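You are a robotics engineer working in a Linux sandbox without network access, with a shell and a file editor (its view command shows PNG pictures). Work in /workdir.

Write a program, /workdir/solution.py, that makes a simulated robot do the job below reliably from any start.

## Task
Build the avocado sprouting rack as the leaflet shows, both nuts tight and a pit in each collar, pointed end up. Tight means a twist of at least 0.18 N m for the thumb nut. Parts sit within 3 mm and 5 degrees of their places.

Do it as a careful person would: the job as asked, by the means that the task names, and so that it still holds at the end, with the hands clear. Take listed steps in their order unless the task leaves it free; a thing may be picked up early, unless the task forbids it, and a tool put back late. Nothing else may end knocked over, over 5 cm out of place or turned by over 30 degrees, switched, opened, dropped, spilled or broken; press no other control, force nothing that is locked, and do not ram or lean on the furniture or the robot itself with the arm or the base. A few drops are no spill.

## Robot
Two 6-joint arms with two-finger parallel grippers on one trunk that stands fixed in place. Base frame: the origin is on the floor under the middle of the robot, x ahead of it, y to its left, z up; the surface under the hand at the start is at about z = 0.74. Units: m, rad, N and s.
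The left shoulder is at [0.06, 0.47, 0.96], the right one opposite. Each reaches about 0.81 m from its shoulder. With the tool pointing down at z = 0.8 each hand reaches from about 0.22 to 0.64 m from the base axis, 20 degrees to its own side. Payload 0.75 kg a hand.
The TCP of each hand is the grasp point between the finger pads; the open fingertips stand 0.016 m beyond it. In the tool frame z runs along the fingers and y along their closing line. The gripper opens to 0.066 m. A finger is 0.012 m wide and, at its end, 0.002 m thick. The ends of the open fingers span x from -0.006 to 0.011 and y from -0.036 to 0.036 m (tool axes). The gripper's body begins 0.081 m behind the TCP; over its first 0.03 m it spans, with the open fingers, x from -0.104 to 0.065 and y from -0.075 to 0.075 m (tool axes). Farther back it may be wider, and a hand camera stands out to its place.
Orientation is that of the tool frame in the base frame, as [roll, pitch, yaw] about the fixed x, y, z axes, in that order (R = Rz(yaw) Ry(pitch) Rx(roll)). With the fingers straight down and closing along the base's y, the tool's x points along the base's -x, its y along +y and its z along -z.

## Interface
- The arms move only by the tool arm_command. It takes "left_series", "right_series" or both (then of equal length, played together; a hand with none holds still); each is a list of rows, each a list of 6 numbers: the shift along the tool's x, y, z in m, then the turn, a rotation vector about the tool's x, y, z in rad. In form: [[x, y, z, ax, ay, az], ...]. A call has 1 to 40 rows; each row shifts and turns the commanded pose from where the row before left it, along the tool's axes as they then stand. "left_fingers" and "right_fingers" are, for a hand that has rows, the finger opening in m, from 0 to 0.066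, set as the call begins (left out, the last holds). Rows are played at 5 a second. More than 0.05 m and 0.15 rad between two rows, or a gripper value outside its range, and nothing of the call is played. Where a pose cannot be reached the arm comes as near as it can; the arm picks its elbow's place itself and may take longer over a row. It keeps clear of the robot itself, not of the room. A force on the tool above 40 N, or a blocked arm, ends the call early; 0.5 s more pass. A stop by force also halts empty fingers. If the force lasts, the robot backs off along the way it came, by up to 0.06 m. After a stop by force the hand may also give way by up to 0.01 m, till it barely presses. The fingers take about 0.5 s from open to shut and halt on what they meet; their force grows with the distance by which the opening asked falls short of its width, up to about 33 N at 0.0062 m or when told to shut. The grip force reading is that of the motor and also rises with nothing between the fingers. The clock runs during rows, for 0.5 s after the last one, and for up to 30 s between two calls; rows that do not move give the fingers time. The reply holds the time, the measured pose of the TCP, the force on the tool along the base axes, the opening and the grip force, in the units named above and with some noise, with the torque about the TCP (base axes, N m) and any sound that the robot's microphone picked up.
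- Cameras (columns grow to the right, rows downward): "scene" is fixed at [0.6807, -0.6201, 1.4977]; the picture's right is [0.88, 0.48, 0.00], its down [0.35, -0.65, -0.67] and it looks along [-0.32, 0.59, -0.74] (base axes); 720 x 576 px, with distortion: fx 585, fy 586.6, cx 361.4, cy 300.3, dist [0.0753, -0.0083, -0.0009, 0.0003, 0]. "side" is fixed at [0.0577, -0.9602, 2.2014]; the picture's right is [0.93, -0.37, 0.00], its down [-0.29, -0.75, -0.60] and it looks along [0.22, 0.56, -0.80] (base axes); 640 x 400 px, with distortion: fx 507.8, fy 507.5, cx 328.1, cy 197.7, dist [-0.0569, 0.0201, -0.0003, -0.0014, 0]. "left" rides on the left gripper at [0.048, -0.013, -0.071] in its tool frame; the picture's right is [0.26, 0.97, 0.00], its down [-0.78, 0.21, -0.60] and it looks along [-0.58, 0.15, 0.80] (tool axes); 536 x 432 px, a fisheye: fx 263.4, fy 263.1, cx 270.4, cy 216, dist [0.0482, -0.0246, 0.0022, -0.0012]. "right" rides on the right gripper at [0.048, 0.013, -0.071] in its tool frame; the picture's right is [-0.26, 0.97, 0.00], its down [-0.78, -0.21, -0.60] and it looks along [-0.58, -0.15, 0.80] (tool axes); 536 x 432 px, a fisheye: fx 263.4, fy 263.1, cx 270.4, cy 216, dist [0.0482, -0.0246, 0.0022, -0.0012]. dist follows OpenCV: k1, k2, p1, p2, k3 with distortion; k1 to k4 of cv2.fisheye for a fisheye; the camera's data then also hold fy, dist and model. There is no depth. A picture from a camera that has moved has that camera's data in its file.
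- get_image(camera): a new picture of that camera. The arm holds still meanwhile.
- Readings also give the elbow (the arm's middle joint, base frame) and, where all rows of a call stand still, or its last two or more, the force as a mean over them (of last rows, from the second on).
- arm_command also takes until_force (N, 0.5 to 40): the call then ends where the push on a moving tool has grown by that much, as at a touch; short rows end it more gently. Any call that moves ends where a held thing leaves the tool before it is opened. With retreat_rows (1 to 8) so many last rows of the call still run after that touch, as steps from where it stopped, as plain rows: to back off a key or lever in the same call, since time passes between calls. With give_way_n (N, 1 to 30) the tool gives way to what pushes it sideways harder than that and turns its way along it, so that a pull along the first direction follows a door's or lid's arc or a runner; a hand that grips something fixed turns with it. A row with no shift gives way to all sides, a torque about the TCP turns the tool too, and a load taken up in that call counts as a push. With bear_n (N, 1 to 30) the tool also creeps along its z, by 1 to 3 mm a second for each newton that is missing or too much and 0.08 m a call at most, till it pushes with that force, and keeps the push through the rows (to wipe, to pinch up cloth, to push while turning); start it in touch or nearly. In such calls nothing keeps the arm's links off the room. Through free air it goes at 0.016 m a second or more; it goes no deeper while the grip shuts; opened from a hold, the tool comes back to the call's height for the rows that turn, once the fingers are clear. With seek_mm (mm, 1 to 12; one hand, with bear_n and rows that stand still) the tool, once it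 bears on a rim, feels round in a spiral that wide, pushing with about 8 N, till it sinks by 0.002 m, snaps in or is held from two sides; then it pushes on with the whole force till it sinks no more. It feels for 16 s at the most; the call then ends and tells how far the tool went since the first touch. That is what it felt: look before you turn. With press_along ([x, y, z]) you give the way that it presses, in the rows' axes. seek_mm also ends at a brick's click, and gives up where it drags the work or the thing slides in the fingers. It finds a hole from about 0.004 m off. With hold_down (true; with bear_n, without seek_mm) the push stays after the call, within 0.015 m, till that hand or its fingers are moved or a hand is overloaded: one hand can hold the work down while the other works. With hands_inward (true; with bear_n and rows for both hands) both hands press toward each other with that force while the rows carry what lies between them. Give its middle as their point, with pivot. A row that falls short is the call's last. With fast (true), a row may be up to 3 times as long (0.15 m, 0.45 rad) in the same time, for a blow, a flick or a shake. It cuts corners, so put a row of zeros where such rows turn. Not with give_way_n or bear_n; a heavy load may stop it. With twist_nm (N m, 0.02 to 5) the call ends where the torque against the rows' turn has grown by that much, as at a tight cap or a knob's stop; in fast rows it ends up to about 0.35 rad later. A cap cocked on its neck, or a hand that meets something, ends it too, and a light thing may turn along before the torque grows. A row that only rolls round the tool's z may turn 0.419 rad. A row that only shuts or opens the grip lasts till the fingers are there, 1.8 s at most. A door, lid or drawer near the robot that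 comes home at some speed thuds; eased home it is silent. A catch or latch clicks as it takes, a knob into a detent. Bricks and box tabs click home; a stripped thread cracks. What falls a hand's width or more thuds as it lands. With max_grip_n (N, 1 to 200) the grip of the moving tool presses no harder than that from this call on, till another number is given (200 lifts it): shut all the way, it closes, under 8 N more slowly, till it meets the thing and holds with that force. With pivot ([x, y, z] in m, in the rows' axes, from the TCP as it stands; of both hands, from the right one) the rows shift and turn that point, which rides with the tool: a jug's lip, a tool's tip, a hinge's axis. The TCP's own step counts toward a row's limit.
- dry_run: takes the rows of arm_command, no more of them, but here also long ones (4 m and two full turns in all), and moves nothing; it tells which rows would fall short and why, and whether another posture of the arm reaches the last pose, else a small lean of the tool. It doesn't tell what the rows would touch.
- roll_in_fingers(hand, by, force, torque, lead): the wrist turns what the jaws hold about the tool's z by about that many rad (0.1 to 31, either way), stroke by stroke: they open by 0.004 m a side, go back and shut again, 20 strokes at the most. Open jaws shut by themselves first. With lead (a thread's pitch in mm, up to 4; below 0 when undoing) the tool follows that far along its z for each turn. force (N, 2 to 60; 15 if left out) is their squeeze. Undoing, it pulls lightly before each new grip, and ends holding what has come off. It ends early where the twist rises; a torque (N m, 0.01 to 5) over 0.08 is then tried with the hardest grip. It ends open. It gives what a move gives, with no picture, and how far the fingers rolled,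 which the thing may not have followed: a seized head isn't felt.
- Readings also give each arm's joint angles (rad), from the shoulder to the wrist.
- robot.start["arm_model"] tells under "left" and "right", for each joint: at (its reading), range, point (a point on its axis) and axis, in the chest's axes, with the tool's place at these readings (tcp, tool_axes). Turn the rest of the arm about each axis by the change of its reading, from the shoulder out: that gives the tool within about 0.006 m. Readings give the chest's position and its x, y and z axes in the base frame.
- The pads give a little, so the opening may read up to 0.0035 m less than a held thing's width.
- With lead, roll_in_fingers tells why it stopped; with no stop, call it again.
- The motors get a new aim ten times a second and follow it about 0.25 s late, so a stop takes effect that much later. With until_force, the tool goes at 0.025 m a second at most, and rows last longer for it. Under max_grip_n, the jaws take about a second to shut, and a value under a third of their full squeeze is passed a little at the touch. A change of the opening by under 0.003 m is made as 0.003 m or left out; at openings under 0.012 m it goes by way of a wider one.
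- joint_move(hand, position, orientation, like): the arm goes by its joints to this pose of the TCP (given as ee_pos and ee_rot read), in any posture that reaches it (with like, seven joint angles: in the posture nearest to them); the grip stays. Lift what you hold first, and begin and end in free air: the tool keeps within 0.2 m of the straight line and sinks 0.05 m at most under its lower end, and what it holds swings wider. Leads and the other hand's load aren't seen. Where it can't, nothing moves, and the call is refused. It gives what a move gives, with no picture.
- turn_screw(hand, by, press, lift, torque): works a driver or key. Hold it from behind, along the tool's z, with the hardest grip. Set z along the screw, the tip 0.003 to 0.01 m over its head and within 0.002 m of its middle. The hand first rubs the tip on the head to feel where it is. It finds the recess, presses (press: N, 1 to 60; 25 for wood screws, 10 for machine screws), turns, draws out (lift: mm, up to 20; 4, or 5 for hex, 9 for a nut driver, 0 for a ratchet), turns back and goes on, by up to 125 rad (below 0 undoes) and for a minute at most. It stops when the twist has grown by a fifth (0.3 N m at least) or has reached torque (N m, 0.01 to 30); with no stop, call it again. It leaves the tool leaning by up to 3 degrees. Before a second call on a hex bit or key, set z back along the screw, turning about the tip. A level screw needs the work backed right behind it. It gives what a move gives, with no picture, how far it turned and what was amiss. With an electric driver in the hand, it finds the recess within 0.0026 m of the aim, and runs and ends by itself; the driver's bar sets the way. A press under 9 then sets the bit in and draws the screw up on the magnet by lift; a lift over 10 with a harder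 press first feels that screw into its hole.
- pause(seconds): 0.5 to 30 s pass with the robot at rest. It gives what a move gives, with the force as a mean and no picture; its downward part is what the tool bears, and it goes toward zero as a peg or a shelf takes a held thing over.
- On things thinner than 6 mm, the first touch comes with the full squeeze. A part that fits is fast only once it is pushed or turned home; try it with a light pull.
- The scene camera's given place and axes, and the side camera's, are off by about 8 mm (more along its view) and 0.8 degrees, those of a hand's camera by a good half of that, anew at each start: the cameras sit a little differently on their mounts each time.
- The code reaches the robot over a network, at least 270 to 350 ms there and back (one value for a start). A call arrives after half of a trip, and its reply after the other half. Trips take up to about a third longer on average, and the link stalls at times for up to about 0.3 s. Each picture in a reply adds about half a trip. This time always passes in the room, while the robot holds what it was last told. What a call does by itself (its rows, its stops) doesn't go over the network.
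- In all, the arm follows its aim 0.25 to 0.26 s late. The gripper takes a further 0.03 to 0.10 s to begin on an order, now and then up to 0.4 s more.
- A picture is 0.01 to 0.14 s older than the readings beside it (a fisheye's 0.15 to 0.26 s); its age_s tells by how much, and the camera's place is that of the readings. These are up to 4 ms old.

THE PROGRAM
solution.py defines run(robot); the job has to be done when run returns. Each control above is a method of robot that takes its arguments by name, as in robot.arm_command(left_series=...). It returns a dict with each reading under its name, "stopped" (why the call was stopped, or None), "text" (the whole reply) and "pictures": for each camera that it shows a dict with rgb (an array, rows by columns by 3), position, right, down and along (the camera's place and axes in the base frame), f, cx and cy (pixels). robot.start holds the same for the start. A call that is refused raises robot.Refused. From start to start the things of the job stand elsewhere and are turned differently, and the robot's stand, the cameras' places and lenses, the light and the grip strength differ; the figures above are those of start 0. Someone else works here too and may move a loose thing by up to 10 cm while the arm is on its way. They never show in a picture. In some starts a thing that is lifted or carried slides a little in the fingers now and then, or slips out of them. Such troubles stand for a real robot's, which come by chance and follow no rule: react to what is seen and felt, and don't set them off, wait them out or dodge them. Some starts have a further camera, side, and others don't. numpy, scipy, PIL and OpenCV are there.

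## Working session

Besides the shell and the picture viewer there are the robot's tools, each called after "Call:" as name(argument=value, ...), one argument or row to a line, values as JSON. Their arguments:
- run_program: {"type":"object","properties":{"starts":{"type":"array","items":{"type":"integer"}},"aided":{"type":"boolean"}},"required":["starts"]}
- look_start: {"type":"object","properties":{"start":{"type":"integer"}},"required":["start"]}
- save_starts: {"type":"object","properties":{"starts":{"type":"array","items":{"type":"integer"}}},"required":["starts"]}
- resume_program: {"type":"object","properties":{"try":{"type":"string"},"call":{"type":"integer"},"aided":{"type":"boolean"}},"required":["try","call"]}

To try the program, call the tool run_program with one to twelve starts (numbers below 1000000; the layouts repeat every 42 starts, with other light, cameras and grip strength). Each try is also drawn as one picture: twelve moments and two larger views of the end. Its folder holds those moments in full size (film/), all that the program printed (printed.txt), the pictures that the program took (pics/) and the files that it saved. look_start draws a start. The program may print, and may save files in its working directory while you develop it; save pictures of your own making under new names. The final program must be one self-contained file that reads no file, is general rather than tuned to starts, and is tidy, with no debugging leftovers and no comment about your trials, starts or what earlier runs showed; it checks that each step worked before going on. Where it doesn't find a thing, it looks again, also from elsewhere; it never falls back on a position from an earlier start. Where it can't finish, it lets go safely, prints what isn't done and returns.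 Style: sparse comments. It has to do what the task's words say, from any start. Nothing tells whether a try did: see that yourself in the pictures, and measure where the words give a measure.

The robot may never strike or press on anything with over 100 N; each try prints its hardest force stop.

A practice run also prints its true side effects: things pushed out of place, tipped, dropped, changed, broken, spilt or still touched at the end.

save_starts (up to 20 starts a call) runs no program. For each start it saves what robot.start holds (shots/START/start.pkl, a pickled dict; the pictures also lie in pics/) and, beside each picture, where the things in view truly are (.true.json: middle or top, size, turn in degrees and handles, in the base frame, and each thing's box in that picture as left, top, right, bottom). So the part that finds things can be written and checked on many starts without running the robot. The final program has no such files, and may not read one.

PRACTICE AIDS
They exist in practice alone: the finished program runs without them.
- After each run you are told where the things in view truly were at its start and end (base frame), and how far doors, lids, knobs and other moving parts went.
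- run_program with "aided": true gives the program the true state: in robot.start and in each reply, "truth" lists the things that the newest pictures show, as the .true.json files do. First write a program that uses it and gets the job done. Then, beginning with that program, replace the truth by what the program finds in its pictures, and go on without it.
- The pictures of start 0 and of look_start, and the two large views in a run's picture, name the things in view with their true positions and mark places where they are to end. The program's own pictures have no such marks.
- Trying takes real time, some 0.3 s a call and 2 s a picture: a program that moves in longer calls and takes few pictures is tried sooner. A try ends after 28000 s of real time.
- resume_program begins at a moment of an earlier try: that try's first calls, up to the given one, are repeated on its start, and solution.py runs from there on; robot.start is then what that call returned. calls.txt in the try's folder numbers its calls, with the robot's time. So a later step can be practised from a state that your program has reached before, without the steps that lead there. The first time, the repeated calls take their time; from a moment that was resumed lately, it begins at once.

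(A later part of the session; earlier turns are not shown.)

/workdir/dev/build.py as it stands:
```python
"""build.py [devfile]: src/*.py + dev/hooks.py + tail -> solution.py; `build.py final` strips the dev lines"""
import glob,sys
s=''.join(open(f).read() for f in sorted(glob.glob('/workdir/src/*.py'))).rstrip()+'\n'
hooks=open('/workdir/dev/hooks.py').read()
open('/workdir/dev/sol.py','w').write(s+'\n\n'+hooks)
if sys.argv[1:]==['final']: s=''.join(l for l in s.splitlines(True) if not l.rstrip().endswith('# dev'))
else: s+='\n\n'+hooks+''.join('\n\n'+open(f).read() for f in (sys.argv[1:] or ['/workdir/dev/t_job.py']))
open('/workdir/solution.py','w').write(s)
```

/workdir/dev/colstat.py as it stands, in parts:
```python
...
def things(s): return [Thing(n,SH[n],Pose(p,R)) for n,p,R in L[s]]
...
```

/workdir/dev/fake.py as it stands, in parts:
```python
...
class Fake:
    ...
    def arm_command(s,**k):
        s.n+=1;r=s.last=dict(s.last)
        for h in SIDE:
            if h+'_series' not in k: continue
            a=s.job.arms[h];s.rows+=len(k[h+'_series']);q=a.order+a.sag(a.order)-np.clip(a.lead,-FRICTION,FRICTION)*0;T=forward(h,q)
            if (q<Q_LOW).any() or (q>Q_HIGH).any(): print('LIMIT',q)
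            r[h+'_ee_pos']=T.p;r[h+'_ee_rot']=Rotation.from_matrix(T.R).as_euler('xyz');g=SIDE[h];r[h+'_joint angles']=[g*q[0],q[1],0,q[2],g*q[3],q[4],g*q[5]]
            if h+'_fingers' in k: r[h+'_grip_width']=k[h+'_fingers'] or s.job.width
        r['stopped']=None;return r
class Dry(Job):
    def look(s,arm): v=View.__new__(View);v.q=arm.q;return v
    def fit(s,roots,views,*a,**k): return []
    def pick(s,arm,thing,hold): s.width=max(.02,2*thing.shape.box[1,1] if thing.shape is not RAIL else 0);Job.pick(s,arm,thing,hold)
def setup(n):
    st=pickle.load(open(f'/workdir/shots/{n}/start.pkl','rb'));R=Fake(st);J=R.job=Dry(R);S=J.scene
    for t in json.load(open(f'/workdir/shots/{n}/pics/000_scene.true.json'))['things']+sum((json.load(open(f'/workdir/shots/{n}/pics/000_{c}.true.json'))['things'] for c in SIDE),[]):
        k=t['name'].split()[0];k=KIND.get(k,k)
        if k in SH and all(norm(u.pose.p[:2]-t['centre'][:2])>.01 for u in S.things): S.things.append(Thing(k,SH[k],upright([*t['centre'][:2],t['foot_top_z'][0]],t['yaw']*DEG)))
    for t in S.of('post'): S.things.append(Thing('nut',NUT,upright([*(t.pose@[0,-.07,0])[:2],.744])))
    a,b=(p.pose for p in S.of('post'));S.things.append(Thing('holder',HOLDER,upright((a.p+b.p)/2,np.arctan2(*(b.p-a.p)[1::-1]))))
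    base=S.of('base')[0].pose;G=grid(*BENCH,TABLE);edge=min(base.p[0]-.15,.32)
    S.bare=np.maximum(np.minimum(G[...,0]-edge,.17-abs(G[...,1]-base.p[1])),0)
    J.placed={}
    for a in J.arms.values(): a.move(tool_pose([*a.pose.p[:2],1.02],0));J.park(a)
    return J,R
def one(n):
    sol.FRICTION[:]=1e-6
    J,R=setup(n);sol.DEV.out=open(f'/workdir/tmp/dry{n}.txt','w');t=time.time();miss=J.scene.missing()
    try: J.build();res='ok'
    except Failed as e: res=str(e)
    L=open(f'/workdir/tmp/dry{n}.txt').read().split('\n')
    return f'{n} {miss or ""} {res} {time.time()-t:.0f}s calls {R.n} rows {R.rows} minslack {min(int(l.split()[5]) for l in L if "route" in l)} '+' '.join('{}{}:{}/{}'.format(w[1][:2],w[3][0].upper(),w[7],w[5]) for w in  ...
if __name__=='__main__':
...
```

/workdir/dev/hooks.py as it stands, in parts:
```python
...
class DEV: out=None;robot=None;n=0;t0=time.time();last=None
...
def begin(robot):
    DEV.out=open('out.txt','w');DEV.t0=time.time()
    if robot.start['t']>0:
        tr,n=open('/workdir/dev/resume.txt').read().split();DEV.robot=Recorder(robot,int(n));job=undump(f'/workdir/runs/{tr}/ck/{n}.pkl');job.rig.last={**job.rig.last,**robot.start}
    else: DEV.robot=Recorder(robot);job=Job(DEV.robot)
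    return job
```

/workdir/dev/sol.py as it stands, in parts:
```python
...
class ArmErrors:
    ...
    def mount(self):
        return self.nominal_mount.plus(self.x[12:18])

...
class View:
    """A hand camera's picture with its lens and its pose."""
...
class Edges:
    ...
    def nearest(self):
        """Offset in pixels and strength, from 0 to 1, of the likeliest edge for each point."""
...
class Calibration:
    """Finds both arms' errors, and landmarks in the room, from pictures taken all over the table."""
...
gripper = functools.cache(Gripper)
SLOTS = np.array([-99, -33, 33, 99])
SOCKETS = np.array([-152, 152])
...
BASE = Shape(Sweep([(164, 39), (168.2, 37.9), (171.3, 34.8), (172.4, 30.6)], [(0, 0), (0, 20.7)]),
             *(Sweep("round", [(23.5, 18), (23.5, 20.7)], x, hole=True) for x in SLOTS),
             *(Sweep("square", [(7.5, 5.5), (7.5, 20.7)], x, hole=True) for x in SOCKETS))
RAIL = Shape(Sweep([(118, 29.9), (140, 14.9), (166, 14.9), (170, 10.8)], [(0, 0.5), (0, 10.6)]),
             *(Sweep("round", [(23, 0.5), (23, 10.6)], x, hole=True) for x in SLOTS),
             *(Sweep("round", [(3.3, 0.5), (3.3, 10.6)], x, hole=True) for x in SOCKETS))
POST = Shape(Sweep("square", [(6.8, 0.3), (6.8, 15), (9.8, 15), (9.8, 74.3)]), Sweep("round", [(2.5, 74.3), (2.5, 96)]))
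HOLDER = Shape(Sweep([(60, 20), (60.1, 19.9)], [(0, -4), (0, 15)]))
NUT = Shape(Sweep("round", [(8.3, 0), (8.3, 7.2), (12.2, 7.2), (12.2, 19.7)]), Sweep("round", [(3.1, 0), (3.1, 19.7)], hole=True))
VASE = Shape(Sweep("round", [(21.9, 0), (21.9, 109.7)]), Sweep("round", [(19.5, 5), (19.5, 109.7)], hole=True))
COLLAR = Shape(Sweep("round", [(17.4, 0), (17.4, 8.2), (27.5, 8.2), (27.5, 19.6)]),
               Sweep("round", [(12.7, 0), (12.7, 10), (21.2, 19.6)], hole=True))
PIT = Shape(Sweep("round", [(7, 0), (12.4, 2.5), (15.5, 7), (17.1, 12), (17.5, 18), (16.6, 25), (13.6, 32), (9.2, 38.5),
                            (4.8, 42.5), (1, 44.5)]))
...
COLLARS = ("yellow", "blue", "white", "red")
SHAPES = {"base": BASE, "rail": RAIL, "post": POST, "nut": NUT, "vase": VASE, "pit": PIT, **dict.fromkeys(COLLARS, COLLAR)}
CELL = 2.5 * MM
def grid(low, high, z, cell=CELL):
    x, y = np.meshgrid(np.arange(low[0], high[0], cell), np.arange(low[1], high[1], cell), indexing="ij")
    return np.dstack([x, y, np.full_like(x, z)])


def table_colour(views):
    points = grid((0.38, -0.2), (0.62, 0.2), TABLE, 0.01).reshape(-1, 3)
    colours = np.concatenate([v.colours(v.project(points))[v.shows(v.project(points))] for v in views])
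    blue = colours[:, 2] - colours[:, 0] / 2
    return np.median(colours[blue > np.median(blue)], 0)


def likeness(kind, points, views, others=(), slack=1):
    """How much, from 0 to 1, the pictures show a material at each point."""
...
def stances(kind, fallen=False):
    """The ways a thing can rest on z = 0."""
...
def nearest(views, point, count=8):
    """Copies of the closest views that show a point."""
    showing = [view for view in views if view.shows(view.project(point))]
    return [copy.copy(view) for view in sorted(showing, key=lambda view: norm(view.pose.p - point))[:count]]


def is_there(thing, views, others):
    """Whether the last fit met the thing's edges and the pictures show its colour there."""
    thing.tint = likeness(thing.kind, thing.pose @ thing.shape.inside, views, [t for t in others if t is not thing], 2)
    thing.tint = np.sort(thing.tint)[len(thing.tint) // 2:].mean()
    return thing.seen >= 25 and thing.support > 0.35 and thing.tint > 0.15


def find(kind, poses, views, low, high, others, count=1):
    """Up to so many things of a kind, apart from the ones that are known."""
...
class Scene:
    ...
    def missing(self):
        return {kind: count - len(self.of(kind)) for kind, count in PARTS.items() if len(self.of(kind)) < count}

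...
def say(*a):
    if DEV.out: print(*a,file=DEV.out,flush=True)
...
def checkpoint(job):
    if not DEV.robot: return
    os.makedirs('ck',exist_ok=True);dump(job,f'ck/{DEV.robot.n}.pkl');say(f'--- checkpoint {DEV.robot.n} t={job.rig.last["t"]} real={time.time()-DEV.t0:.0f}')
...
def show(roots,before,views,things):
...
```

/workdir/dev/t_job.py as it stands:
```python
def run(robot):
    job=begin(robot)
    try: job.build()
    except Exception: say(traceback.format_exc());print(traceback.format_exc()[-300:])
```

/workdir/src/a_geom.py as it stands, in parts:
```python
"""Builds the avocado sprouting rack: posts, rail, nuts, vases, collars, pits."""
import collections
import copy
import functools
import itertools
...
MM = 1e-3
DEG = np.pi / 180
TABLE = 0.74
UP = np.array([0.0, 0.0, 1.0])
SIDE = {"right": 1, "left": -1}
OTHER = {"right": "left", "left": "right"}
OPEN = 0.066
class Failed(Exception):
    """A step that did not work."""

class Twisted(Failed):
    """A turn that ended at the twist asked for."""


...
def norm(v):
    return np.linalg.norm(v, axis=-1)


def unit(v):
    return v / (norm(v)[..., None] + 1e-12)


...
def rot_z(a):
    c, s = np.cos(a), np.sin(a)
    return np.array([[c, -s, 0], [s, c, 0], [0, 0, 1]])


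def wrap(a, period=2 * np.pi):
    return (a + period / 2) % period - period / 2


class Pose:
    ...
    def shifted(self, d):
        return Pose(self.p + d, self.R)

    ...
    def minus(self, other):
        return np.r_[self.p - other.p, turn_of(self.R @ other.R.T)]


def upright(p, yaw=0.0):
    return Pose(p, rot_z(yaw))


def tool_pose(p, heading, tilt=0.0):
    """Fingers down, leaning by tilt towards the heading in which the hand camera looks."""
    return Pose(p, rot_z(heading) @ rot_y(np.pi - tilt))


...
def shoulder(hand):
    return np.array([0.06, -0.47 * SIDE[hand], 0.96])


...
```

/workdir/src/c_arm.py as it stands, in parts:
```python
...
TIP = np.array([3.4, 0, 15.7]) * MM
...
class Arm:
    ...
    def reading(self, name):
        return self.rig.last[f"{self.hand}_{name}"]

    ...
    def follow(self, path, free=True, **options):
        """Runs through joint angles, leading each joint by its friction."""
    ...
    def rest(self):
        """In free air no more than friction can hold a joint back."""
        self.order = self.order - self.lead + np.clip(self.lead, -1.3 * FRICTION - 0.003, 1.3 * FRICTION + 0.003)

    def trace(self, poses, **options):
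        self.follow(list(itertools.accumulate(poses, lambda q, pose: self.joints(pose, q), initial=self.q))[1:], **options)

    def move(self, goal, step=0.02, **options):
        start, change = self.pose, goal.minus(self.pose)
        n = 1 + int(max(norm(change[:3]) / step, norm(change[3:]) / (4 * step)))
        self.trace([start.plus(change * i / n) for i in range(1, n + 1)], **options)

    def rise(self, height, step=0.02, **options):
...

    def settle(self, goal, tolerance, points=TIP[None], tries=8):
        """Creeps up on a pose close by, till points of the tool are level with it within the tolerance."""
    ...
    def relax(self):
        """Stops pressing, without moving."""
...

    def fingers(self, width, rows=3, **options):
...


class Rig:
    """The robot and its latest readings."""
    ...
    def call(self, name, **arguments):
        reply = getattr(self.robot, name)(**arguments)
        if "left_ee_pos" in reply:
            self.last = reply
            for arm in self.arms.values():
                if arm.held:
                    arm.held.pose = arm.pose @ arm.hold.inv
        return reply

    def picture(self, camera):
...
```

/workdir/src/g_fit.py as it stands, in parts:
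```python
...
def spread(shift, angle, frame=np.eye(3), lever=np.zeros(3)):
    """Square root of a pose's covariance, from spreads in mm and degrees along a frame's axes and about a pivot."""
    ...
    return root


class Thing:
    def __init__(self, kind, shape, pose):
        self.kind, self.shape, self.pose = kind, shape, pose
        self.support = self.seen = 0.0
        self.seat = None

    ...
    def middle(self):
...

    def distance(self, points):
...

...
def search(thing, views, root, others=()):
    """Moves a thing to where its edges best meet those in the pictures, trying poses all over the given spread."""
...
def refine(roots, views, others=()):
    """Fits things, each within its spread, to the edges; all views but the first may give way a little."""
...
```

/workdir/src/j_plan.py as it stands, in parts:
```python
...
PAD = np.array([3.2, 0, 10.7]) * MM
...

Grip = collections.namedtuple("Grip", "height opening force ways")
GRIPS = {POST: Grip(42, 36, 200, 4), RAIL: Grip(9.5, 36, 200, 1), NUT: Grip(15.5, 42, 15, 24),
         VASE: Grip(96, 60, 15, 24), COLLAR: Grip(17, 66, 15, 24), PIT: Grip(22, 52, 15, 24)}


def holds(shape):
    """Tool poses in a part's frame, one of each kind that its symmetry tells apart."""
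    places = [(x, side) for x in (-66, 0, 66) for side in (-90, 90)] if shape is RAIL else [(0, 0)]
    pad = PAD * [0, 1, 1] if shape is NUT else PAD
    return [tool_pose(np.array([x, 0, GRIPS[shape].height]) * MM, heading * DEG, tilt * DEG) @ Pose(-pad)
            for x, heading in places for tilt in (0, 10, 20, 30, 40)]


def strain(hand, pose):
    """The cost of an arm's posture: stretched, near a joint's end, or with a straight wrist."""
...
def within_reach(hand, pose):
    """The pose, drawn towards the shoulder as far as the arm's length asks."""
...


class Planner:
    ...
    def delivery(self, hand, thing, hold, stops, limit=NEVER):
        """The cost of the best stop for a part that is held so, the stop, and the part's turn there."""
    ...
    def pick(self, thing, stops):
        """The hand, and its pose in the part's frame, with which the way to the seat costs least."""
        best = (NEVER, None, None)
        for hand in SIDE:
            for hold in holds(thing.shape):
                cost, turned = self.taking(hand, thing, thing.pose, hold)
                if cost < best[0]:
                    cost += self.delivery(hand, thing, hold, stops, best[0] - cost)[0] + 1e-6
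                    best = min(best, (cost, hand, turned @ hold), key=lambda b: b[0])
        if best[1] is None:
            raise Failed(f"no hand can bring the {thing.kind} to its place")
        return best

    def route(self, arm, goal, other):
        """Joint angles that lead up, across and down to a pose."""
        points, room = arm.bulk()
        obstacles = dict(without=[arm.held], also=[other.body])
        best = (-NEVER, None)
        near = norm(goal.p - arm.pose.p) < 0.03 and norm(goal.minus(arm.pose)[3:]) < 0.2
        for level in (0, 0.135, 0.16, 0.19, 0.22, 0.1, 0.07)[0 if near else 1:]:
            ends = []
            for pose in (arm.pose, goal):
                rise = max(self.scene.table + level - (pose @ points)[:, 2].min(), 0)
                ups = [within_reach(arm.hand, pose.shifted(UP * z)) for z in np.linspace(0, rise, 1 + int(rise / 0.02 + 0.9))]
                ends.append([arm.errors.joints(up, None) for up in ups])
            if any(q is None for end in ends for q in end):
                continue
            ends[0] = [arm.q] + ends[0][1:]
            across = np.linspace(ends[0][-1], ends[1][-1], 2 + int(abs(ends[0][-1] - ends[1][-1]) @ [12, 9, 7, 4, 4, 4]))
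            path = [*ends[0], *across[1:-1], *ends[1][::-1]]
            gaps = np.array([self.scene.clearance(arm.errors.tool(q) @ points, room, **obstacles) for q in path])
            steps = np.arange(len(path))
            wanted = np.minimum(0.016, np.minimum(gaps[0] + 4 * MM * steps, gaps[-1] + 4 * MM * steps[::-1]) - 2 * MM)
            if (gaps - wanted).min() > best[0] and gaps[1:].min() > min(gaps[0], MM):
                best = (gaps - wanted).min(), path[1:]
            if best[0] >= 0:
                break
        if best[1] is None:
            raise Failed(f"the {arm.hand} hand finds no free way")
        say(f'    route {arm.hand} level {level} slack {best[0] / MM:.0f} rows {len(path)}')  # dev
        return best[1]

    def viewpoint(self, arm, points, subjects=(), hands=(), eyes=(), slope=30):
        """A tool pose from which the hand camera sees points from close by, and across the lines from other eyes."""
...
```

```bash
cd /workdir && cat > src/i_scene.py <<'EOF'
# ---------------------------------------------------------------- the scene

PARTS = {"base": 1, "rail": 1, **dict.fromkeys(COLLARS, 1), "pit": 4, "vase": 4, "post": 2, "nut": 2}
BENCH = np.array([[0.2, -0.62], [0.76, 0.54]])


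class Scene:
    """What is known about the table: its height and bare places, the parts, and whatever else stands on it."""

    def __init__(self):
        self.things, self.table, self.clutter, self.bare = [], TABLE, None, None
        self.lost = [Thing(kind, SHAPES[kind], None) for kind, count in PARTS.items() for _ in range(count)]

    def of(self, kind):
        return [thing for thing in self.things if thing.kind == kind]

    def bears(self, thing):
        return any(other.seat and thing in other.seat.supports for other in self.things)

    def lose(self, thing):
        say('   lost', thing.kind, (thing.pose.p / MM).round(), thing.support, thing.seen, thing.tint)  # dev
        self.things.remove(thing)
        self.lost.append(thing)
        thing.seat = None

    def carry(self, before, base, but=()):
        """What stands in the rack goes along with the base."""
        for thing in self.things:
            if thing.seat and thing not in but:
                thing.pose = base.pose @ before.inv @ thing.pose

    def discover(self, views, fallen=False):
        for kind in PARTS:
            lost = [thing for thing in self.lost if thing.kind == kind]
            poses = [pose.shifted(UP * (self.table + 4 * MM)) for pose in stances(kind, fallen)]
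            for thing, found in zip(lost, find(kind, poses, views, *BENCH, self.things, len(lost)) if lost else ()):
                before, thing.pose = thing.pose, found.pose
                if before and kind == "base":
                    self.carry(before, thing)
                if before: say('   found', kind, (thing.pose.p / MM).round(), round(thing.pose.lean / DEG), found.support, found.tint)  # dev
                self.lost.remove(thing)
                self.things.append(thing)

    def fit(self, roots, views):
        """Updates things from pictures; returns those that are not there."""
        before, views = {thing: thing.pose for thing in roots}, [copy.copy(view) for view in views]
        for thing, root in roots.items():
            search(thing, views, root, self.things)
        refine(roots, views, self.things)
        absent = [thing for thing in roots if not is_there(thing, views, self.things)]
        show(roots, before, views, self.things)  # dev
        for thing in roots:
            if thing in absent:
                thing.pose = before[thing]
            elif thing.kind == "base":
                self.carry(before[thing], thing, roots)
        return absent

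    def review(self, things, views):
        """Takes the things for lost that pictures ought to show, and don't."""
        for thing in things:
            close = [view for view in nearest(views, thing.middle, 4) if norm(view.pose.p - thing.middle) < 0.35]
            if close and self.fit({thing: standing(thing, 2.5)}, close) and thing.seen > 60:
                self.lose(thing)

    def map(self, views, landmarks):
        self.table = self.of("base")[0].pose.p[2] - 0.3 * MM
        a, b = (post.pose for post in self.of("post"))
        if abs(norm(b.p - a.p) - 0.08) < 4 * MM and min(a.p[2], b.p[2]) > self.table + 6 * MM:
            self.things.append(Thing("holder", HOLDER, upright((a.p + b.p) / 2, np.arctan2(*(b.p - a.p)[1::-1]))))
        apart = np.min([t.shape.distance(t.pose.inv @ landmarks, holes=False) for t in self.things], 0) > 0.015
        high = landmarks[apart & (landmarks[:, 2] > self.table + 0.025) & (landmarks[:, 0] > 0.35)]
        self.clutter = KDTree(high[KDTree(high).query(high, 4)[0][:, -1] < 0.04])
        bare = cv2.blur(likeness("table", grid(*BENCH, self.table), views), (3, 3)) > 0.35
        self.bare = cv2.distanceTransform(np.pad(np.uint8(bare), 1), cv2.DIST_L2, 5)[1:-1, 1:-1] * CELL

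    def clearance(self, points, room=0, without=(), also=()):
        """The least distance, up to 4 cm, from points to anything."""
        gap = np.minimum(points[:, 2] - self.table, 0.04)
        if self.clutter is not None:
            gap = np.minimum(gap, self.clutter.query(points, distance_upper_bound=0.06)[0] - 0.015)
        for thing in [t for t in self.things if t not in without] + list(also):
            local = thing.pose.inv @ points
            near = (abs(local - np.clip(local, *thing.shape.box)) < 0.04).all(1)
            if near.any():
                gap[near] = np.minimum(gap[near], thing.shape.distance(local[near]))
        return (gap - room).min()

    def spots(self, thing, count=4):
        """Bare places that lie as close as can be to both shoulders."""
        places, found = grid(*BENCH, self.table)[self.bare > thing.shape.box[1, 0] + 0.018], []
        for other in self.things:
            if other is not thing and len(places):
                places = places[other.distance(places + UP * 0.01) > thing.shape.box[1, 0] + 0.025]
        while len(found) < count and len(places):
            far = np.max([norm(places - shoulder(hand)) for hand in SIDE], 0)
            found.append(places[(np.maximum(far, 0.6) + 0.2 * abs(places[:, 0] - 0.35) + 0.1 * abs(places[:, 1])).argmin()])
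            places = places[norm(places - found[-1]) > 0.04]
        return found


def standing(thing, shift=1.5):
    """How far a thing that stands still may be from where it is thought to be."""
    return spread([shift, shift, 0.7], [0.03, 0.03, 0.3 * shift] if thing.shape in (BASE, RAIL) else [0.3, 0.3, 0.6 * shift])


class Seat:
    """Where a part goes in the rack, as a point of each thing that bears it; how deep it goes in, and how true, in mm."""

    def __init__(self, base, anchors, depth, aim, press=2.5):
        self.base, self.anchors, self.supports = base, anchors, list(anchors)
        self.depth, self.aim, self.press = depth * MM, aim * MM, press * MM

    @property
    def pose(self):
        points = [thing.pose @ (np.array(point) * MM) for thing, point in self.anchors.items()]
        along = self.base.pose.R.T @ (points[-1] - points[0])
        yaw = np.arctan2(along[1], along[0]) if norm(along) > 0.1 else 0
        return Pose(np.mean(points, 0), self.base.pose.R @ rot_z(yaw))

    def miss(self, thing):
        """How far a part lies from here, and how much it leans."""
        return norm(thing.middle - self.pose @ thing.shape.box.mean(0)), (self.pose.inv @ thing.pose).lean


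class Spot:
    """A place on the table where a part waits for the other hand, or for a better hold."""

    supports, depth, aim, press = (), 0, 3 * MM, 2.5 * MM

    def __init__(self, pose):
        self.pose = pose


EOF
python3 - <<'EOF'
p='src/j_plan.py';s=open(p).read()
s=s.replace('''Grip = collections.namedtuple("Grip", "height opening force ways")
GRIPS = {POST: Grip(42, 36, 200, 4), RAIL: Grip(9.5, 36, 200, 1), NUT: Grip(15.5, 42, 15, 24),
         VASE: Grip(96, 60, 15, 24), COLLAR: Grip(17, 66, 15, 24), PIT: Grip(22, 52, 15, 24)}
''','''Grip = collections.namedtuple("Grip", "height width opening force ways")
GRIPS = {POST: Grip(42, 20, 36, 200, 4), RAIL: Grip(9.5, 20, 36, 200, 1), NUT: Grip(15, 26, 42, 15, 24),
         VASE: Grip(96, 44, 60, 15, 24), COLLAR: Grip(17, 55, 66, 15, 24), PIT: Grip(22, 35, 52, 15, 24)}
''')
s=s.replace('''    pad = PAD * [0, 1, 1] if shape is NUT else PAD
''','').replace("@ Pose(-pad)","@ Pose(-PAD)")
s=s.replace('''    def route(self, arm, goal, other):''','''    def stroke(self, nut):
        """The hand that can turn a nut farthest at a time, its hold, and the headings of one clockwise stroke."""
        best, bulk = (0, None), gripper(GRIPS[NUT].opening)
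        for hand, hold in itertools.product(SIDE, holds(NUT)):
            def free(heading):
                tool = upright(nut.pose.p, heading) @ hold
                return strain(hand, tool) < 2.5 and self.scene.clearance(tool @ bulk.points, bulk.room, [nut]) > 2 * MM

            ahead, steps = np.arctan2(*(nut.pose.p - shoulder(hand))[1::-1]), np.arange(0, 135, 5) * DEG
            headings = [*itertools.takewhile(free, ahead + steps)][::-1] + [*itertools.takewhile(free, ahead - steps)][1:]
            best = max(best, (len(headings) * hold.lean ** 3, hand, hold, headings), key=lambda b: b[0])
        if best[1] is None or len(best[3]) < 6:
            raise Failed("no hand can turn the nut")
        return best[1:]

    def route(self, arm, goal, other):''')
open(p,'w').write(s)
p='src/g_fit.py';s=open(p).read()
s=s.replace("self.support = self.seen = 0.0","self.support = self.seen = self.tint = 0.0")
open(p,'w').write(s)
p='src/a_geom.py';s=open(p).read()
s=s.replace("import collections\n","import collections\nimport contextlib\n")
open(p,'w').write(s)
p='src/c_arm.py';s=open(p).read()
s=s.replace('''        reply = getattr(self.robot, name)(**arguments)
''','''        try:
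            reply = getattr(self.robot, name)(**arguments)
        except self.robot.Refused as refusal:
            raise Failed(f"{name} was refused: {refusal}") from None
''')
open(p,'w').write(s)
EOF
cat > src/k_job.py <<'EOF'
# ---------------------------------------------------------------- the job

# Tool poses (x, y towards the own side, z, heading, tilt) from which each hand surveys the table.
SURVEY = [(0.33, 0.17, 1.0, 0, 0), (0.33, 0.36, 0.98, 0, 0), (0.4, 0.42, 0.97, 50, 15), (0.52, 0.36, 0.98, -40, 10),
          (0.52, 0.25, 0.97, 10, 30), (0.4, 0.22, 0.96, 90, 0), (0.42, 0.1, 0.96, 120, 5), (0.45, 0.02, 0.95, 50, 35),
          (0.36, 0.0, 0.95, 10, 20), (0.34, 0.08, 0.95, -45, 0), (0.3, 0.2, 0.95, -90, 0), (0.3, 0.3, 0.95, -20, 25),
          (0.3, 0.28, 1.05, 40, -20), (0.45, 0.33, 0.95, 150, 0), (0.4, 0.15, 0.94, 70, 40), (0.34, 0.33, 1.0, 30, 0)]
PITCH = 1 * MM
TIGHT = 0.28


def lookouts(hand, swing=0):
    return [within_reach(hand, tool_pose([x, -SIDE[hand] * y, z], SIDE[hand] * (heading + swing) * DEG, tilt * DEG))
            for x, y, z, heading, tilt in SURVEY]


def ring(pose, radius, z=0.0):
    a = np.arange(8) * np.pi / 4
    return pose @ np.c_[radius * np.cos(a), radius * np.sin(a), np.full(8, z)]


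class Job:
    def __init__(self, robot):
        self.rig, self.scene = Rig(robot), Scene()
        self.arms, self.planner = self.rig.arms, Planner(self.scene)
        self.placed, self.tight, self.focus, self.troubles = {}, set(), None, 0

    def other(self, arm):
        return self.arms[OTHER[arm.hand]]

    def travel(self, arm, goal):
        arm.follow(self.planner.route(arm, goal, self.other(arm)), fingers=None if arm.held else OPEN)

    def park(self, arm):
        home = tool_pose([0.3, -0.38 * SIDE[arm.hand], 1.02], 0)
        if not arm.held and norm(home.minus(arm.pose)) > 0.03:
            self.travel(arm, home)

    def look(self, arm):
        return View(self.rig.picture(arm.hand), arm)

    def tour(self, arm, poses):
        views = []
        self.park(self.other(arm))
        for pose in poses:
            with contextlib.suppress(NoWay):
                self.travel(arm, pose)
                views.append(self.look(arm))
        return views

    def survey(self):
        """Calibrates the arms and finds all parts, looking from other angles while some are missing."""
        views = []
        for arm in self.arms.values():
            arm.move(tool_pose([*arm.pose.p[:2], max(1.02, arm.pose.p[2])], 0))
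        for swing in (0, -25, 25):
            views += [view for hand, arm in self.arms.items() for view in self.tour(arm, lookouts(hand, swing))]
            landmarks = Calibration(views, {hand: arm.errors for hand, arm in self.arms.items()}).points
            for hand, arm in self.arms.items():
                own = [view for view in views if view.hand == hand]
                arm.white = table_colour(own)
                for view in own:
                    view.white = arm.white
            self.scene.discover(views)
            if not self.scene.lost:
                return self.scene.map(views, landmarks)
        raise Failed(f"not found: {', '.join(thing.kind for thing in self.scene.lost)}")

    def look_again(self):
        """Checks the parts round the place of a trouble, and searches ever farther for those that are gone."""
        def remoteness(option):
            offset = (option[1] @ option[0].errors.mount).inv @ self.focus
            return norm(offset) + 0.4 * norm(unit(offset) - unit(np.array([0, -0.3, 1])))

        scene, views, swing = self.scene, [], (self.troubles % 3 - 1) * 20
        options = sorted(((arm, pose) for arm in self.arms.values() if not arm.held for pose in lookouts(arm.hand, swing)), key=remoteness)
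        for batch in (options[:4], options[4:12], options[12:]):
            for arm in self.arms.values():
                poses = [pose for owner, pose in batch if owner is arm]
                views += self.tour(arm, poses) if poses else []
            scene.review(scene.of("base"), views)
            scene.discover(views)
            if scene.of("base"):
                held = [arm.held for arm in self.arms.values()]
                scene.review([t for t in scene.things if t.kind not in ("base", "holder") and t not in held and not scene.bears(t)], views)
                scene.discover(views)
                scene.discover(views, fallen=True)
            if not scene.lost:
                break

    def measure(self, arm, seat, watcher=None):
        """Finds how the held part sits in the fingers and where its seat is."""
        views = [self.look(a) for a in (arm, watcher) if a]
        thing, tool = arm.held, arm.errors.tool(views[0].q)
        thing.pose = tool @ arm.hold.inv
        for scale in (1, 3):
            roots = {support: standing(support) for support in seat.supports}
            roots[thing] = spread([2 * scale, 0.7, 2 * scale], [1, 3 * scale, 1], tool.R, thing.pose.p - tool @ PAD)
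            absent = self.scene.fit(roots, views)
            arm.hold = thing.pose.inv @ tool
            if not absent:
                return
        raise Failed(f"the {absent[0].kind} is not where it should be")

    def spy(self, arm, thing):
        if self.scene.fit({thing: standing(thing, 2.5)}, [self.look(arm)]):
            raise Failed(f"the {thing.kind} is not where it was")

    def grip(self, arm, thing, force):
        arm.fingers(0, 6, max_grip_n=force)
        say('    shut', arm.width, arm.reading('grip_force'))  # dev
        if abs(arm.width - GRIPS[thing.shape].width * MM) > 5 * MM:
            raise Failed(f"the fingers missed the {thing.kind}")

    def reach(self, arm, thing, hold):
        """Brings the open fingers down round a part."""
        self.focus, tool = thing.middle, thing.pose @ hold
        above = (thing.pose @ thing.shape.hull)[:, 2].max() + 0.022 - (tool @ TIP)[2]
        self.park(self.other(arm))
        self.travel(arm, within_reach(arm.hand, tool.shifted(UP * above)))
        self.spy(arm, thing)
        tool = thing.pose @ hold
        close = within_reach(arm.hand, tool.shifted(UP * (above - 0.015)))
        arm.move(close, 0.01, fingers=GRIPS[thing.shape].opening * MM)
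        arm.settle(close, 2 * MM, tries=3)
        arm.move(tool.shifted(UP * 2 * MM), 0.008)
        arm.settle(tool.shifted(UP * MM), 0.9 * MM, tries=5)

    def pick(self, arm, thing, hold):
        self.reach(arm, thing, hold)
        self.grip(arm, thing, GRIPS[thing.shape].force)
        off = (arm.pose.inv @ (thing.pose @ hold @ PAD))[1]
        arm.held, arm.hold, thing.seat = thing, thing.pose.inv @ arm.pose @ Pose([0, off, 0]), None
        self.lift(arm)

    def lift(self, arm):
        """Draws the held part straight up till it is free."""
        points, heights = arm.held.pose @ arm.held.shape.hull, np.arange(0.025, 0.11, 0.01)
        free = (z for z in heights if self.scene.clearance(points + UP * z, without=[arm.held]) > 4 * MM)
        arm.rise(next(free, heights[0]), 0.005)

    def deliver(self, arm, stops):
        thing = arm.held
        cost, seat, turned = self.planner.delivery(arm.hand, thing, arm.hold, stops)
        if seat is None:
            raise Failed(f"the {thing.kind} cannot be set down as it is held")
        say(f'  deliver {thing.kind} by {arm.hand} to', (seat.pose.p / MM).round(), f'cost {cost:.1f}')  # dev

        def goal(height):
            return (seat.pose @ turned @ arm.hold).shifted(UP * height)

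        self.focus = seat.pose.p
        self.park(self.other(arm))
        self.travel(arm, goal(seat.depth + 0.012))
        watcher = self.watch(arm, seat, goal) if seat.supports else None
        self.measure(arm, seat, watcher)
        self.insert(arm, seat, goal, watcher)
        self.release(arm)
        thing.pose = seat.pose @ turned
        lever = thing.pose.p - thing.middle
        roots = {**{support: standing(support) for support in seat.supports}, thing: spread([1.5, 1.5, 2], 3, lever=lever)}
        if thing in self.scene.fit(roots, [self.look(a) for a in (arm, watcher) if a]):
            raise Failed(f"the {thing.kind} did not stay where it was set")
        off = thing.pose.minus(seat.pose @ turned)  # dev
        say('  placed off', (off[:3] / MM).round(1), (off[3:] / DEG).round(1))  # dev
        if seat.supports:
            off, lean = seat.miss(thing)
            if off > 3 * MM or lean > (10 if thing.shape is NUT else 4) * DEG:
                return print(f"The {thing.kind} sits {off / MM:.1f} mm and {lean / DEG:.1f} degrees off: setting it anew.")
            thing.seat = seat

    def watch(self, arm, seat, goal):
        """Brings the free hand to where it sees the part go in."""
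        thing, watcher = arm.held, self.other(arm)
        hands = [Thing("hand", gripper(GRIPS[thing.shape].opening), goal(z)) for z in (seat.depth + 0.005, 0, seat.depth + 0.05)]
        if thing.shape is RAIL:
            place = seat.pose @ Pose([-np.sign(arm.hold.p[0] + SIDE[arm.hand] * MM) * SOCKETS[1] * MM, 0, 0])
        else:
            place = seat.pose
        points = np.vstack([ring(place, min(thing.shape.box[1, 1], 0.02), seat.depth + z) for z in (2 * MM, 0.02)])
        eyes = [] if thing.shape is RAIL else [goal(seat.depth) @ arm.errors.mount.p]
        slope = 15 if thing.shape is PIT else 30
        self.travel(watcher, self.planner.viewpoint(watcher, points, [thing, *seat.supports], hands, eyes, slope))
        return watcher

    def insert(self, arm, seat, goal, watcher):
        thing = arm.held
        feet = np.array([[x * MM, 0, 0] for x in (SOCKETS if thing.shape is RAIL else [0])])
        for attempt in range(10):
            if seat.supports:
                arm.move(goal(seat.depth + 5 * MM), 0.005)
                arm.settle(goal(seat.depth + 5 * MM), 2 * seat.aim, arm.hold.inv @ feet, 3)
                self.measure(arm, seat, watcher)
            arm.settle(goal(seat.depth + 3 * MM), seat.aim, arm.hold.inv @ feet)
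            for height in [seat.depth - 7 * MM] * int(seat.depth > 0.01) + [-seat.press]:
                arm.move(goal(height), 0.003, free=False)
                behind = (arm.pose @ PAD - goal(max(height, 0)) @ PAD)
                say(f'    sunk to {height / MM:.0f}:', (behind / MM).round(1), arm.reading('contact_force'))  # dev
                if behind[2] > 4.5 * MM:
                    break
            arm.relax()
            if not seat.supports:
                return
            self.measure(arm, seat, watcher)
            gap = (thing.pose @ feet)[:, 2] - seat.pose.p[2]
            say('    gap', (gap / MM).round(1))  # dev
            if gap.max() < 2.5 * MM:
                return
        raise Failed(f"the {thing.kind} does not go in")

    def release(self, arm):
        thing, arm.held = arm.held, None
        arm.fingers(GRIPS[thing.shape].opening * MM)
        self.leave(arm, thing)

    def leave(self, arm, thing):
        arm.rise((thing.pose @ thing.shape.hull)[:, 2].max() + 0.01 - (arm.pose @ TIP)[2], 0.008)
        arm.rise(0.012, fingers=OPEN)

    def bring(self, name, seat):
        """Takes a part one leg of the way to its seat."""
        for arm in self.arms.values():
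            if arm.held:
                thing = arm.held
                stops = self.planner.stops(thing, seat)[thing.kind != name[0]:]
                break
        else:
            loose = sorted((thing for thing in self.scene.of(name[0]) if not thing.seat), key=lambda t: norm(t.pose.p - seat.pose.p))
            for thing in loose:
                stops = self.planner.stops(thing, seat)
                cost, hand, hold = self.planner.pick(thing, stops)
                if hand:
                    break
            else:
                raise Failed(f"no hand can bring a {name[0]} to its place")
            say(f'pick {name[0]} by {hand} cost {cost:.1f} tilt {180 - hold.lean / DEG:.0f} heading {(thing.pose @ hold).yaw / DEG % 360 - 180:.0f}')  # dev
            arm = self.arms[hand]
            self.pick(arm, thing, hold)
        self.deliver(arm, stops)
        if thing.seat:
            self.placed[name] = thing

    def tighten(self, nut):
        """Runs a nut down with a light grip that slips at the end, then twists it tight with a hard one."""
        hand, hold, headings = self.planner.stroke(nut)
        say(f'tighten by {hand} tilt {180 - hold.lean / DEG:.0f} arc {len(headings) * 5 - 5}')  # dev
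        arm, arc = self.arms[hand], headings[0] - headings[-1]
        pace = 0.3 if hold.lean > 3.1 else 0.15

        def tools(first, last, step, sink=0.0):
            shares = np.linspace(0, 1, 2 + int(abs(last - first) / step))[1:]
            return [upright(nut.pose.p - UP * sink * share, first + (last - first) * share) @ hold for share in shares]

        nut.pose = upright(nut.pose.p, headings[0])
        self.reach(arm, nut, hold)
        snug, twist, unseen = False, TIGHT, 0
        for _ in range(int(12 * 2 * np.pi / arc) + 10):
            self.grip(arm, nut, 200 if snug else GRIPS[NUT].force)
            angle = min(arc, 1) if snug else arc
            path = tools(headings[0], headings[0] - angle, 0.03 if snug else pace, 0.6 * MM + PITCH * angle / (2 * np.pi))
            try:
                arm.trace(path, free=False, fast=not snug, twist_nm=twist if snug else 0.13)
                twist, tight, snug = max(twist - 0.02 * snug, 0.21), False, False
            except Twisted:
                tight, snug = snug, True
            say('    stroke', snug, tight, arm.reading('torque'), arm.reading('contact_force'), ((arm.pose.inv @ (nut.pose @ hold @ PAD) - PAD) / MM).round(1))  # dev
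            arm.fingers(GRIPS[NUT].opening * MM)
            arm.rest()
            turned = wrap(headings[0] - arc / 2 - (arm.pose @ hold.inv).yaw) + arc / 2
            views = [self.look(arm)] if tight else []
            arm.trace(tools(headings[0] - turned, headings[0], pace), fast=True)
            nut.pose, unseen = nut.pose.shifted(-UP * PITCH * turned / (2 * np.pi)), unseen + turned
            if snug or unseen > 3:
                post, unseen = nut.seat.supports[0], 0
                if nut in self.scene.fit({nut: spread(1, 0.3), post: standing(post)}, [self.look(arm)] + views):
                    raise Failed("the nut is not on its stud")
                say('    height', ((post.pose.inv @ nut.pose.p) / MM).round(1))  # dev
            if tight:
                break
            arm.settle(upright(nut.pose.p, headings[0]) @ hold, 1.5 * MM, PAD[None], 3)
        self.leave(arm, nut)
        if not tight:
            raise Failed("the nut does not get tight")
        self.tight.add(nut)

    def seats(self):
        """The leaflet's steps in their order; each seat is worked out when its turn has come."""
        base, placed = self.scene.of("base")[0], self.placed
        for x in SOCKETS:
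            yield ("post", x), Seat(base, {base: (x, 0, 6.5)}, 15, 0.7)
        yield ("rail", 0), Seat(base, {placed["post", x]: (0, 0, 75) for x in SOCKETS}, 22, 0.8)
        rail = placed["rail", 0]
        for x in SOCKETS:
            yield ("nut", x), Seat(base, {placed["post", x]: (0, 0, 87 if placed.get(("nut", x)) in self.tight else 93)}, 4, 0.7)
        for x in SLOTS:
            way = np.sign(rail.pose.R[:, 0] @ base.pose.R[:, 0])
            yield ("vase", x), Seat(base, {base: (x, 0, 18), rail: (way * x, 0, -64)}, 76, 0.9)
        for x, colour in zip(SLOTS, COLLARS):
            yield (colour, x), Seat(base, {placed["vase", x]: (0, 0, 102)}, 8, 1)
        for i in (1, 2, 0, 3):
            yield ("pit", SLOTS[i]), Seat(base, {placed[COLLARS[i], SLOTS[i]]: (0, 0, 7)}, 2, 0.6, 0.5)

    def advance(self):
        """Works on the first step that is not done; False where there is none."""
        checkpoint(self)  # dev
        for name, seat in self.seats():
            thing = self.placed.get(name)
            if not (thing and thing.seat):
                self.placed.pop(name, None)
                self.bring(name, seat)
                return True
            if thing.shape is NUT and thing not in self.tight:
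                self.tighten(thing)
                return True
        return False

    def recover(self):
        for arm in self.arms.values():
            arm.rest()
            if arm.held and arm.width < 0.012:
                self.focus = np.r_[arm.held.middle[:2], self.scene.table]
                self.scene.lose(arm.held)
                arm.held = None
            if arm.held:
                self.lift(arm)
            elif arm.pose.p[2] < self.scene.table + 0.2:
                arm.fingers(arm.width + 0.012 * (0.012 < arm.width and arm.reading("grip_force") > 5))
            arm.rise(max(self.scene.table + 0.2 - arm.pose.p[2], 0), 0.01)
        self.look_again()

    def build(self):
        if self.scene.bare is None:  # dev
            self.survey()
        trouble = None
        while self.troubles < TROUBLES:
            try:
                if trouble:
                    self.recover()
                while self.advance():
                    pass
                return
            except Failed as failure:
                trouble, self.troubles = failure, self.troubles + 1
                print(f"Trouble: {trouble}.")
                say('TROUBLE', trouble)  # dev
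        raise trouble
EOF
python3 - <<'EOF'
p='/workdir/src/a_geom.py';s=open(p).read()
s=s.replace('''class Twisted(Failed):''','''class NoWay(Failed):
    """A pose that an arm cannot get to."""


class Twisted(Failed):''')
open(p,'w').write(s)
p='/workdir/src/j_plan.py';s=open(p).read()
s=s.replace('raise Failed(f"the {arm.hand} hand finds no free way")','raise NoWay(f"the {arm.hand} hand finds no free way")')
s=s.replace('''        if best[1] is None:
            raise Failed(f"no hand can bring the {thing.kind} to its place")
''','')
open(p,'w').write(s)
p='/workdir/src/k_job.py';s=open(p).read()
s=s.replace("TIGHT = 0.28\n","TIGHT = 0.28\nTROUBLES = 3\n")
open(p,'w').write(s)
p='/workdir/dev/fake.py';s=open(p).read()
s=s.replace('''    def fit(s,roots,views,*a,**k): return []
    def pick(s,arm,thing,hold): s.width=max(.02,2*thing.shape.box[1,1] if thing.shape is not RAIL else 0);Job.pick(s,arm,thing,hold)
''','''    def grip(s,arm,thing,force): s.width=GRIPS[thing.shape].width*MM;Job.grip(s,arm,thing,force)
    def recover(s): raise SystemError
''').replace("J.placed={}","S.fit=lambda *a:[];S.lost=[]").replace(";miss=J.scene.missing()",";miss={k:n-len(J.scene.of(k)) for k,n in PARTS.items() if n!=len(J.scene.of(k))}")
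s=s.replace("        r['stopped']=None;return r","""        r['stopped']=None
        if 'twist_nm' in k:
            s.tw=getattr(s,'tw',0)+1
            if s.tw%3!=1: r['stopped']='torque grew'
        return r""")
s=s.replace("except Failed as e: res=str(e)","except SystemError as e: res='FAIL'")
s=s.replace("if l.startswith('pick')))","if l.startswith('pick')))+' '+' | '.join(l for l in L if l.startswith(('tighten','TROUBLE')))")
open(p,'w').write(s)
EOF
python3 dev/build.py && cd dev && time OMP_NUM_THREADS=1 python3 fake.py 0 3 2>&1 | tail -30
```

```text
0  FAIL 20s calls 278 rows 3038 minslack -6 poR:10/4.5 poL:10/0.2 poR:0/0.0 raR:30/7.5 nuR:40/4.2 nuR:0/0.2 vaR:30/2.0 vaR:20/0.7 vaR:10/0.2 vaR:0/0.0 yeL:10/0.2 blL:10/0.4 whL:30/1.9 reL:40/4.2 piL:10/3.7 piL:20/5.7 piL:0/2.7 tighten by left tilt 0 arc 260 | tighten by right tilt 0 arc 260 | TROUBLE the right hand finds no free way
3  ok 16s calls 356 rows 3745 minslack -3 poR:10/5.9 poL:20/1.4 poR:0/0.0 raR:40/9.0 nuR:40/3.9 nuR:0/0.0 vaR:30/2.1 vaR:20/0.8 vaR:10/0.2 vaR:10/0.3 yeL:30/2.0 blL:40/3.5 whL:40/9.7 whR:10/0.3 reL:10/5.6 reR:10/0.8 piL:40/7.5 piL:20/8.7 piR:10/3.9 piL:20/5.5 piL:30/9.8 piR:0/3.2 tighten by left tilt 10 arc 120 | tighten by right tilt 0 arc 260
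real	0m20.585s
user	0m36.094s
sys	0m0.190s
```

```bash
cd /workdir && python3 - <<'EOF'
p='dev/hooks.py';s=open(p).read()
s=s.replace("job.rig.last={**job.rig.last,**robot.start}","job.rig.last={**job.rig.last,**robot.start};job.__dict__={**Job(DEV.robot).__dict__,**job.__dict__};job.scene.__dict__.setdefault('lost',[])")
open(p,'w').write(s)
EOF
python3 dev/build.py; echo "017_start0 225" > dev/resume.txt; cd dev; (OMP_NUM_THREADS=1 python3 fake.py > ../tmp/dry.txt 2>&1); cat ../tmp/dry.txt
```

```text
0  FAIL 24s calls 278 rows 3038 minslack -6 poR:10/4.5 poL:10/0.2 poR:0/0.0 raR:30/7.5 nuR:40/4.2 nuR:0/0.2 vaR:30/2.0 vaR:20/0.7 vaR:10/0.2 vaR:0/0.0 yeL:10/0.2 blL:10/0.4 whL:30/1.9 reL:40/4.2 piL:10/3.7 piL:20/5.7 piL:0/2.7 tighten by left tilt 0 arc 260 | tighten by right tilt 0 arc 260 | TROUBLE the right hand finds no free way
1  ok 30s calls 317 rows 3462 minslack -2 poR:30/4.1 poR:0/0.0 raR:10/5.3 nuR:30/2.0 nuR:0/0.4 vaR:20/0.8 vaR:10/0.2 vaR:0/0.0 vaR:0/0.0 yeL:10/0.3 blL:20/1.7 whL:40/3.9 reL:20/6.2 reR:20/1.1 piL:20/5.6 piL:40/7.7 piL:10/3.7 piL:20/7.8 piR:0/3.0 tighten by left tilt 0 arc 260 | tighten by right tilt 0 arc 260
2  ok 17s calls 343 rows 3661 minslack 1 poR:10/5.0 poL:10/0.5 poR:10/0.9 raL:30/7.3 nuR:10/6.0 nuL:10/1.0 nuR:10/0.4 vaR:10/4.4 vaL:10/0.2 vaR:20/5.4 vaL:10/0.2 vaR:30/2.3 vaR:20/0.9 yeL:10/0.2 blL:10/0.3 whL:20/1.1 reL:30/2.2 piL:10/3.5 piL:20/4.6 piL:0/2.7 piL:30/6.3 tighten by left tilt 0 arc 260 | tighten by right tilt 0 arc 260
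3  ok 20s calls 356 rows 3745 minslack -3 poR:10/5.9 poL:20/1.4 poR:0/0.0 raR:40/9.0 nuR:40/3.9 nuR:0/0.0 vaR:30/2.1 vaR:20/0.8 vaR:10/0.2 vaR:10/0.3 yeL:30/2.0 blL:40/3.5 whL:40/9.7 whR:10/0.3 reL:10/5.6 reR:10/0.8 piL:40/7.5 piL:20/8.7 piR:10/3.9 piL:20/5.5 piL:30/9.8 piR:0/3.2 tighten by left tilt 10 arc 120 | tighten by right tilt 0 arc 260
4  ok 16s calls 357 rows 3816 minslack -1 poR:10/5.3 poL:10/0.8 poR:0/0.1 raR:40/9.4 nuR:10/6.1 nuL:10/1.0 nuR:0/0.2 vaR:10/4.9 vaL:20/0.7 vaR:30/1.8 vaR:20/0.7 vaR:10/0.2 yeL:20/0.8 blL:30/1.8 whL:40/4.2 reL:10/5.5 reR:10/0.8 piL:20/5.6 piL:40/7.6 piL:10/4.1 piL:20/8.8 piR:0/3.3 tighten by left tilt 0 arc 260 | tighten by right tilt 0 arc 260
5  ok 21s calls 316 rows 3413 minslack 1 poR:10/4.5 poL:10/0.2 poR:0/0.0 raL:20/6.0 nuR:0/5.3 nuL:10/0.6 nuR:0/0.2 vaR:40/3.3 vaR:30/1.6 vaR:10/0.3 vaR:0/0.0 yeL:0/0.0 blL:0/0.1 whL:20/0.8 reL:30/2.0 piL:0/2.8 piL:10/4.7 piL:0/2.7 piL:30/6.0 tighten by left tilt 0 arc 260 | tighten by right tilt 0 arc 260
6  FAIL 13s calls 221 rows 2388 minslack 0 poR:10/4.4 poL:10/0.2 poR:0/0.0 raL:20/5.8 nuR:0/5.5 nuL:10/1.1 nuR:0/0.3 vaR:40/3.4 vaR:20/1.6 vaR:10/0.2 vaR:0/0.0 yeL:0/0.0 blL:0/0.3 tighten by left tilt 0 arc 260 | tighten by right tilt 0 arc 260 | TROUBLE the right hand finds no free way
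7  FAIL 2s calls 48 rows 507 minslack -7 poR:0/4.9 poL:10/0.8 poR:0/0.0 TROUBLE no hand can bring a rail to its place
8  FAIL 9s calls 216 rows 2315 minslack 1 poR:40/5.9 poR:0/0.0 raR:30/8.0 nuR:30/2.3 nuR:0/0.0 vaR:30/1.6 vaR:20/0.7 vaR:10/0.2 vaR:10/0.5 yeL:30/3.4 blL:10/5.7 blR:10/0.9 tighten by left tilt 20 arc 90 | tighten by right tilt 0 arc 260 | TROUBLE no hand can bring a white to its place
9  FAIL 19s calls 294 rows 3241 minslack -10 poR:0/5.0 poL:10/0.8 poR:0/0.0 raR:30/7.9 nuR:40/4.6 nuR:0/0.3 vaR:30/2.6 vaR:20/0.8 vaR:10/0.2 vaR:0/0.0 yeL:10/0.2 blL:20/0.9 whL:30/2.6 reL:20/6.3 reR:20/0.9 piL:20/4.7 piL:30/6.8 piL:0/3.6 tighten by left tilt 0 arc 260 | tighten by right tilt 0 arc 260 | TROUBLE the right hand finds no free way
10  ok 21s calls 317 rows 3475 minslack -5 poR:10/4.6 poL:10/0.2 poR:0/0.0 raR:20/6.3 nuR:10/5.6 nuL:10/0.7 nuR:0/0.3 vaR:30/3.0 vaR:20/0.8 vaR:10/0.2 vaR:0/0.0 yeL:10/0.2 blL:10/0.7 whL:30/1.8 reL:40/3.5 piL:10/4.0 piL:20/5.5 piL:0/2.9 piL:40/7.6 tighten by left tilt 0 arc 260 | tighten by right tilt 0 arc 260
11  ok 21s calls 345 rows 3674 minslack -9 poR:0/5.2 poL:20/1.0 poR:0/0.0 raR:30/7.9 nuR:30/2.4 nuR:0/0.2 vaR:30/1.6 vaR:20/0.7 vaR:10/0.2 vaR:10/0.2 yeL:20/0.8 blL:30/2.0 whL:40/6.4 reL:20/7.0 reR:30/1.9 piL:30/6.1 piL:20/8.8 piR:0/3.5 piL:20/4.6 piL:20/8.7 piR:0/3.5 tighten by left tilt 0 arc 260 | tighten by right tilt 0 arc 260
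12  ok 19s calls 354 rows 3668 minslack 1 poR:30/3.8 poR:0/0.0 raR:20/5.6 nuR:30/2.0 nuR:0/0.3 vaR:20/0.7 vaR:10/0.2 vaR:0/0.0 vaR:0/0.0 yeL:30/2.2 blR:30/4.2 whL:30/7.6 whR:10/0.5 reL:10/5.4 reR:10/0.5 piL:10/8.4 piR:10/3.8 piL:20/8.2 piR:0/3.0 piL:30/6.1 piL:20/8.5 piR:0/3.0 tighten by left tilt 20 arc 110 | tighten by right tilt 0 arc 260
13  FAIL 1s calls 23 rows 247 minslack 2 poR:0/4.5 poL:10/0.2 TROUBLE the right hand finds no free way
14  FAIL 1s calls 46 rows 504 minslack 1 poR:10/5.3 poL:10/0.8 poR:10/0.3 TROUBLE no hand can bring a rail to its place
15  FAIL 1s calls 46 rows 506 minslack 2 poR:10/7.4 poL:30/3.2 poR:10/0.4 TROUBLE no hand can bring a rail to its place
16  FAIL 16s calls 319 rows 3426 minslack -3 poR:10/5.6 poL:20/1.0 poR:0/0.1 raR:30/7.6 nuR:40/3.9 nuR:0/0.2 vaR:30/2.0 vaR:20/0.8 vaR:10/0.2 vaR:0/0.1 yeL:20/0.9 blL:30/2.5 whL:20/7.5 whR:10/0.9 reL:10/5.8 reR:10/0.9 piL:30/6.7 piL:10/8.5 piR:10/3.9 piL:20/4.7 tighten by left tilt 0 arc 260 | tighten by right tilt 0 arc 260 | TROUBLE the right hand finds no free way
17  ok 17s calls 328 rows 3566 minslack -10 poR:10/5.0 poL:10/0.5 poR:10/0.4 raL:40/9.7 nuR:10/6.1 nuL:10/1.0 nuR:0/0.3 vaR:10/4.4 vaL:10/0.2 vaR:30/2.9 vaR:20/1.3 vaR:20/0.7 yeL:10/0.2 blL:10/0.3 whL:20/1.4 reL:30/4.2 piL:10/3.6 piL:20/5.0 piL:0/2.7 piL:40/7.6 tighten by left tilt 0 arc 260 | tighten by right tilt 0 arc 260
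18  FAIL 10s calls 193 rows 2068 minslack 0 poR:0/4.4 poL:0/0.2 poR:0/0.0 raL:20/6.9 nuR:0/5.1 nuL:0/0.6 nuR:0/0.2 vaR:40/3.3 vaR:30/1.6 vaR:10/0.3 vaR:0/0.1 tighten by left tilt 0 arc 260 | tighten by right tilt 0 arc 260 | TROUBLE the left hand finds no free way
19  ok 16s calls 366 rows 3836 minslack 0 poR:10/7.1 poL:30/2.8 poR:0/0.0 raR:30/8.1 nuR:40/3.5 nuR:0/0.0 vaR:30/1.7 vaR:20/0.7 vaR:10/0.2 vaR:10/0.4 yeL:30/2.5 blL:40/5.3 whL:40/9.9 whR:10/0.3 reL:10/5.8 reR:10/0.8 piL:10/9.2 piR:20/4.6 piL:20/8.9 piR:0/3.5 piL:30/6.3 piL:30/10.2 piR:0/3.2 tighten by left tilt 30 arc 120 | tighten by right tilt 0 arc 260
```

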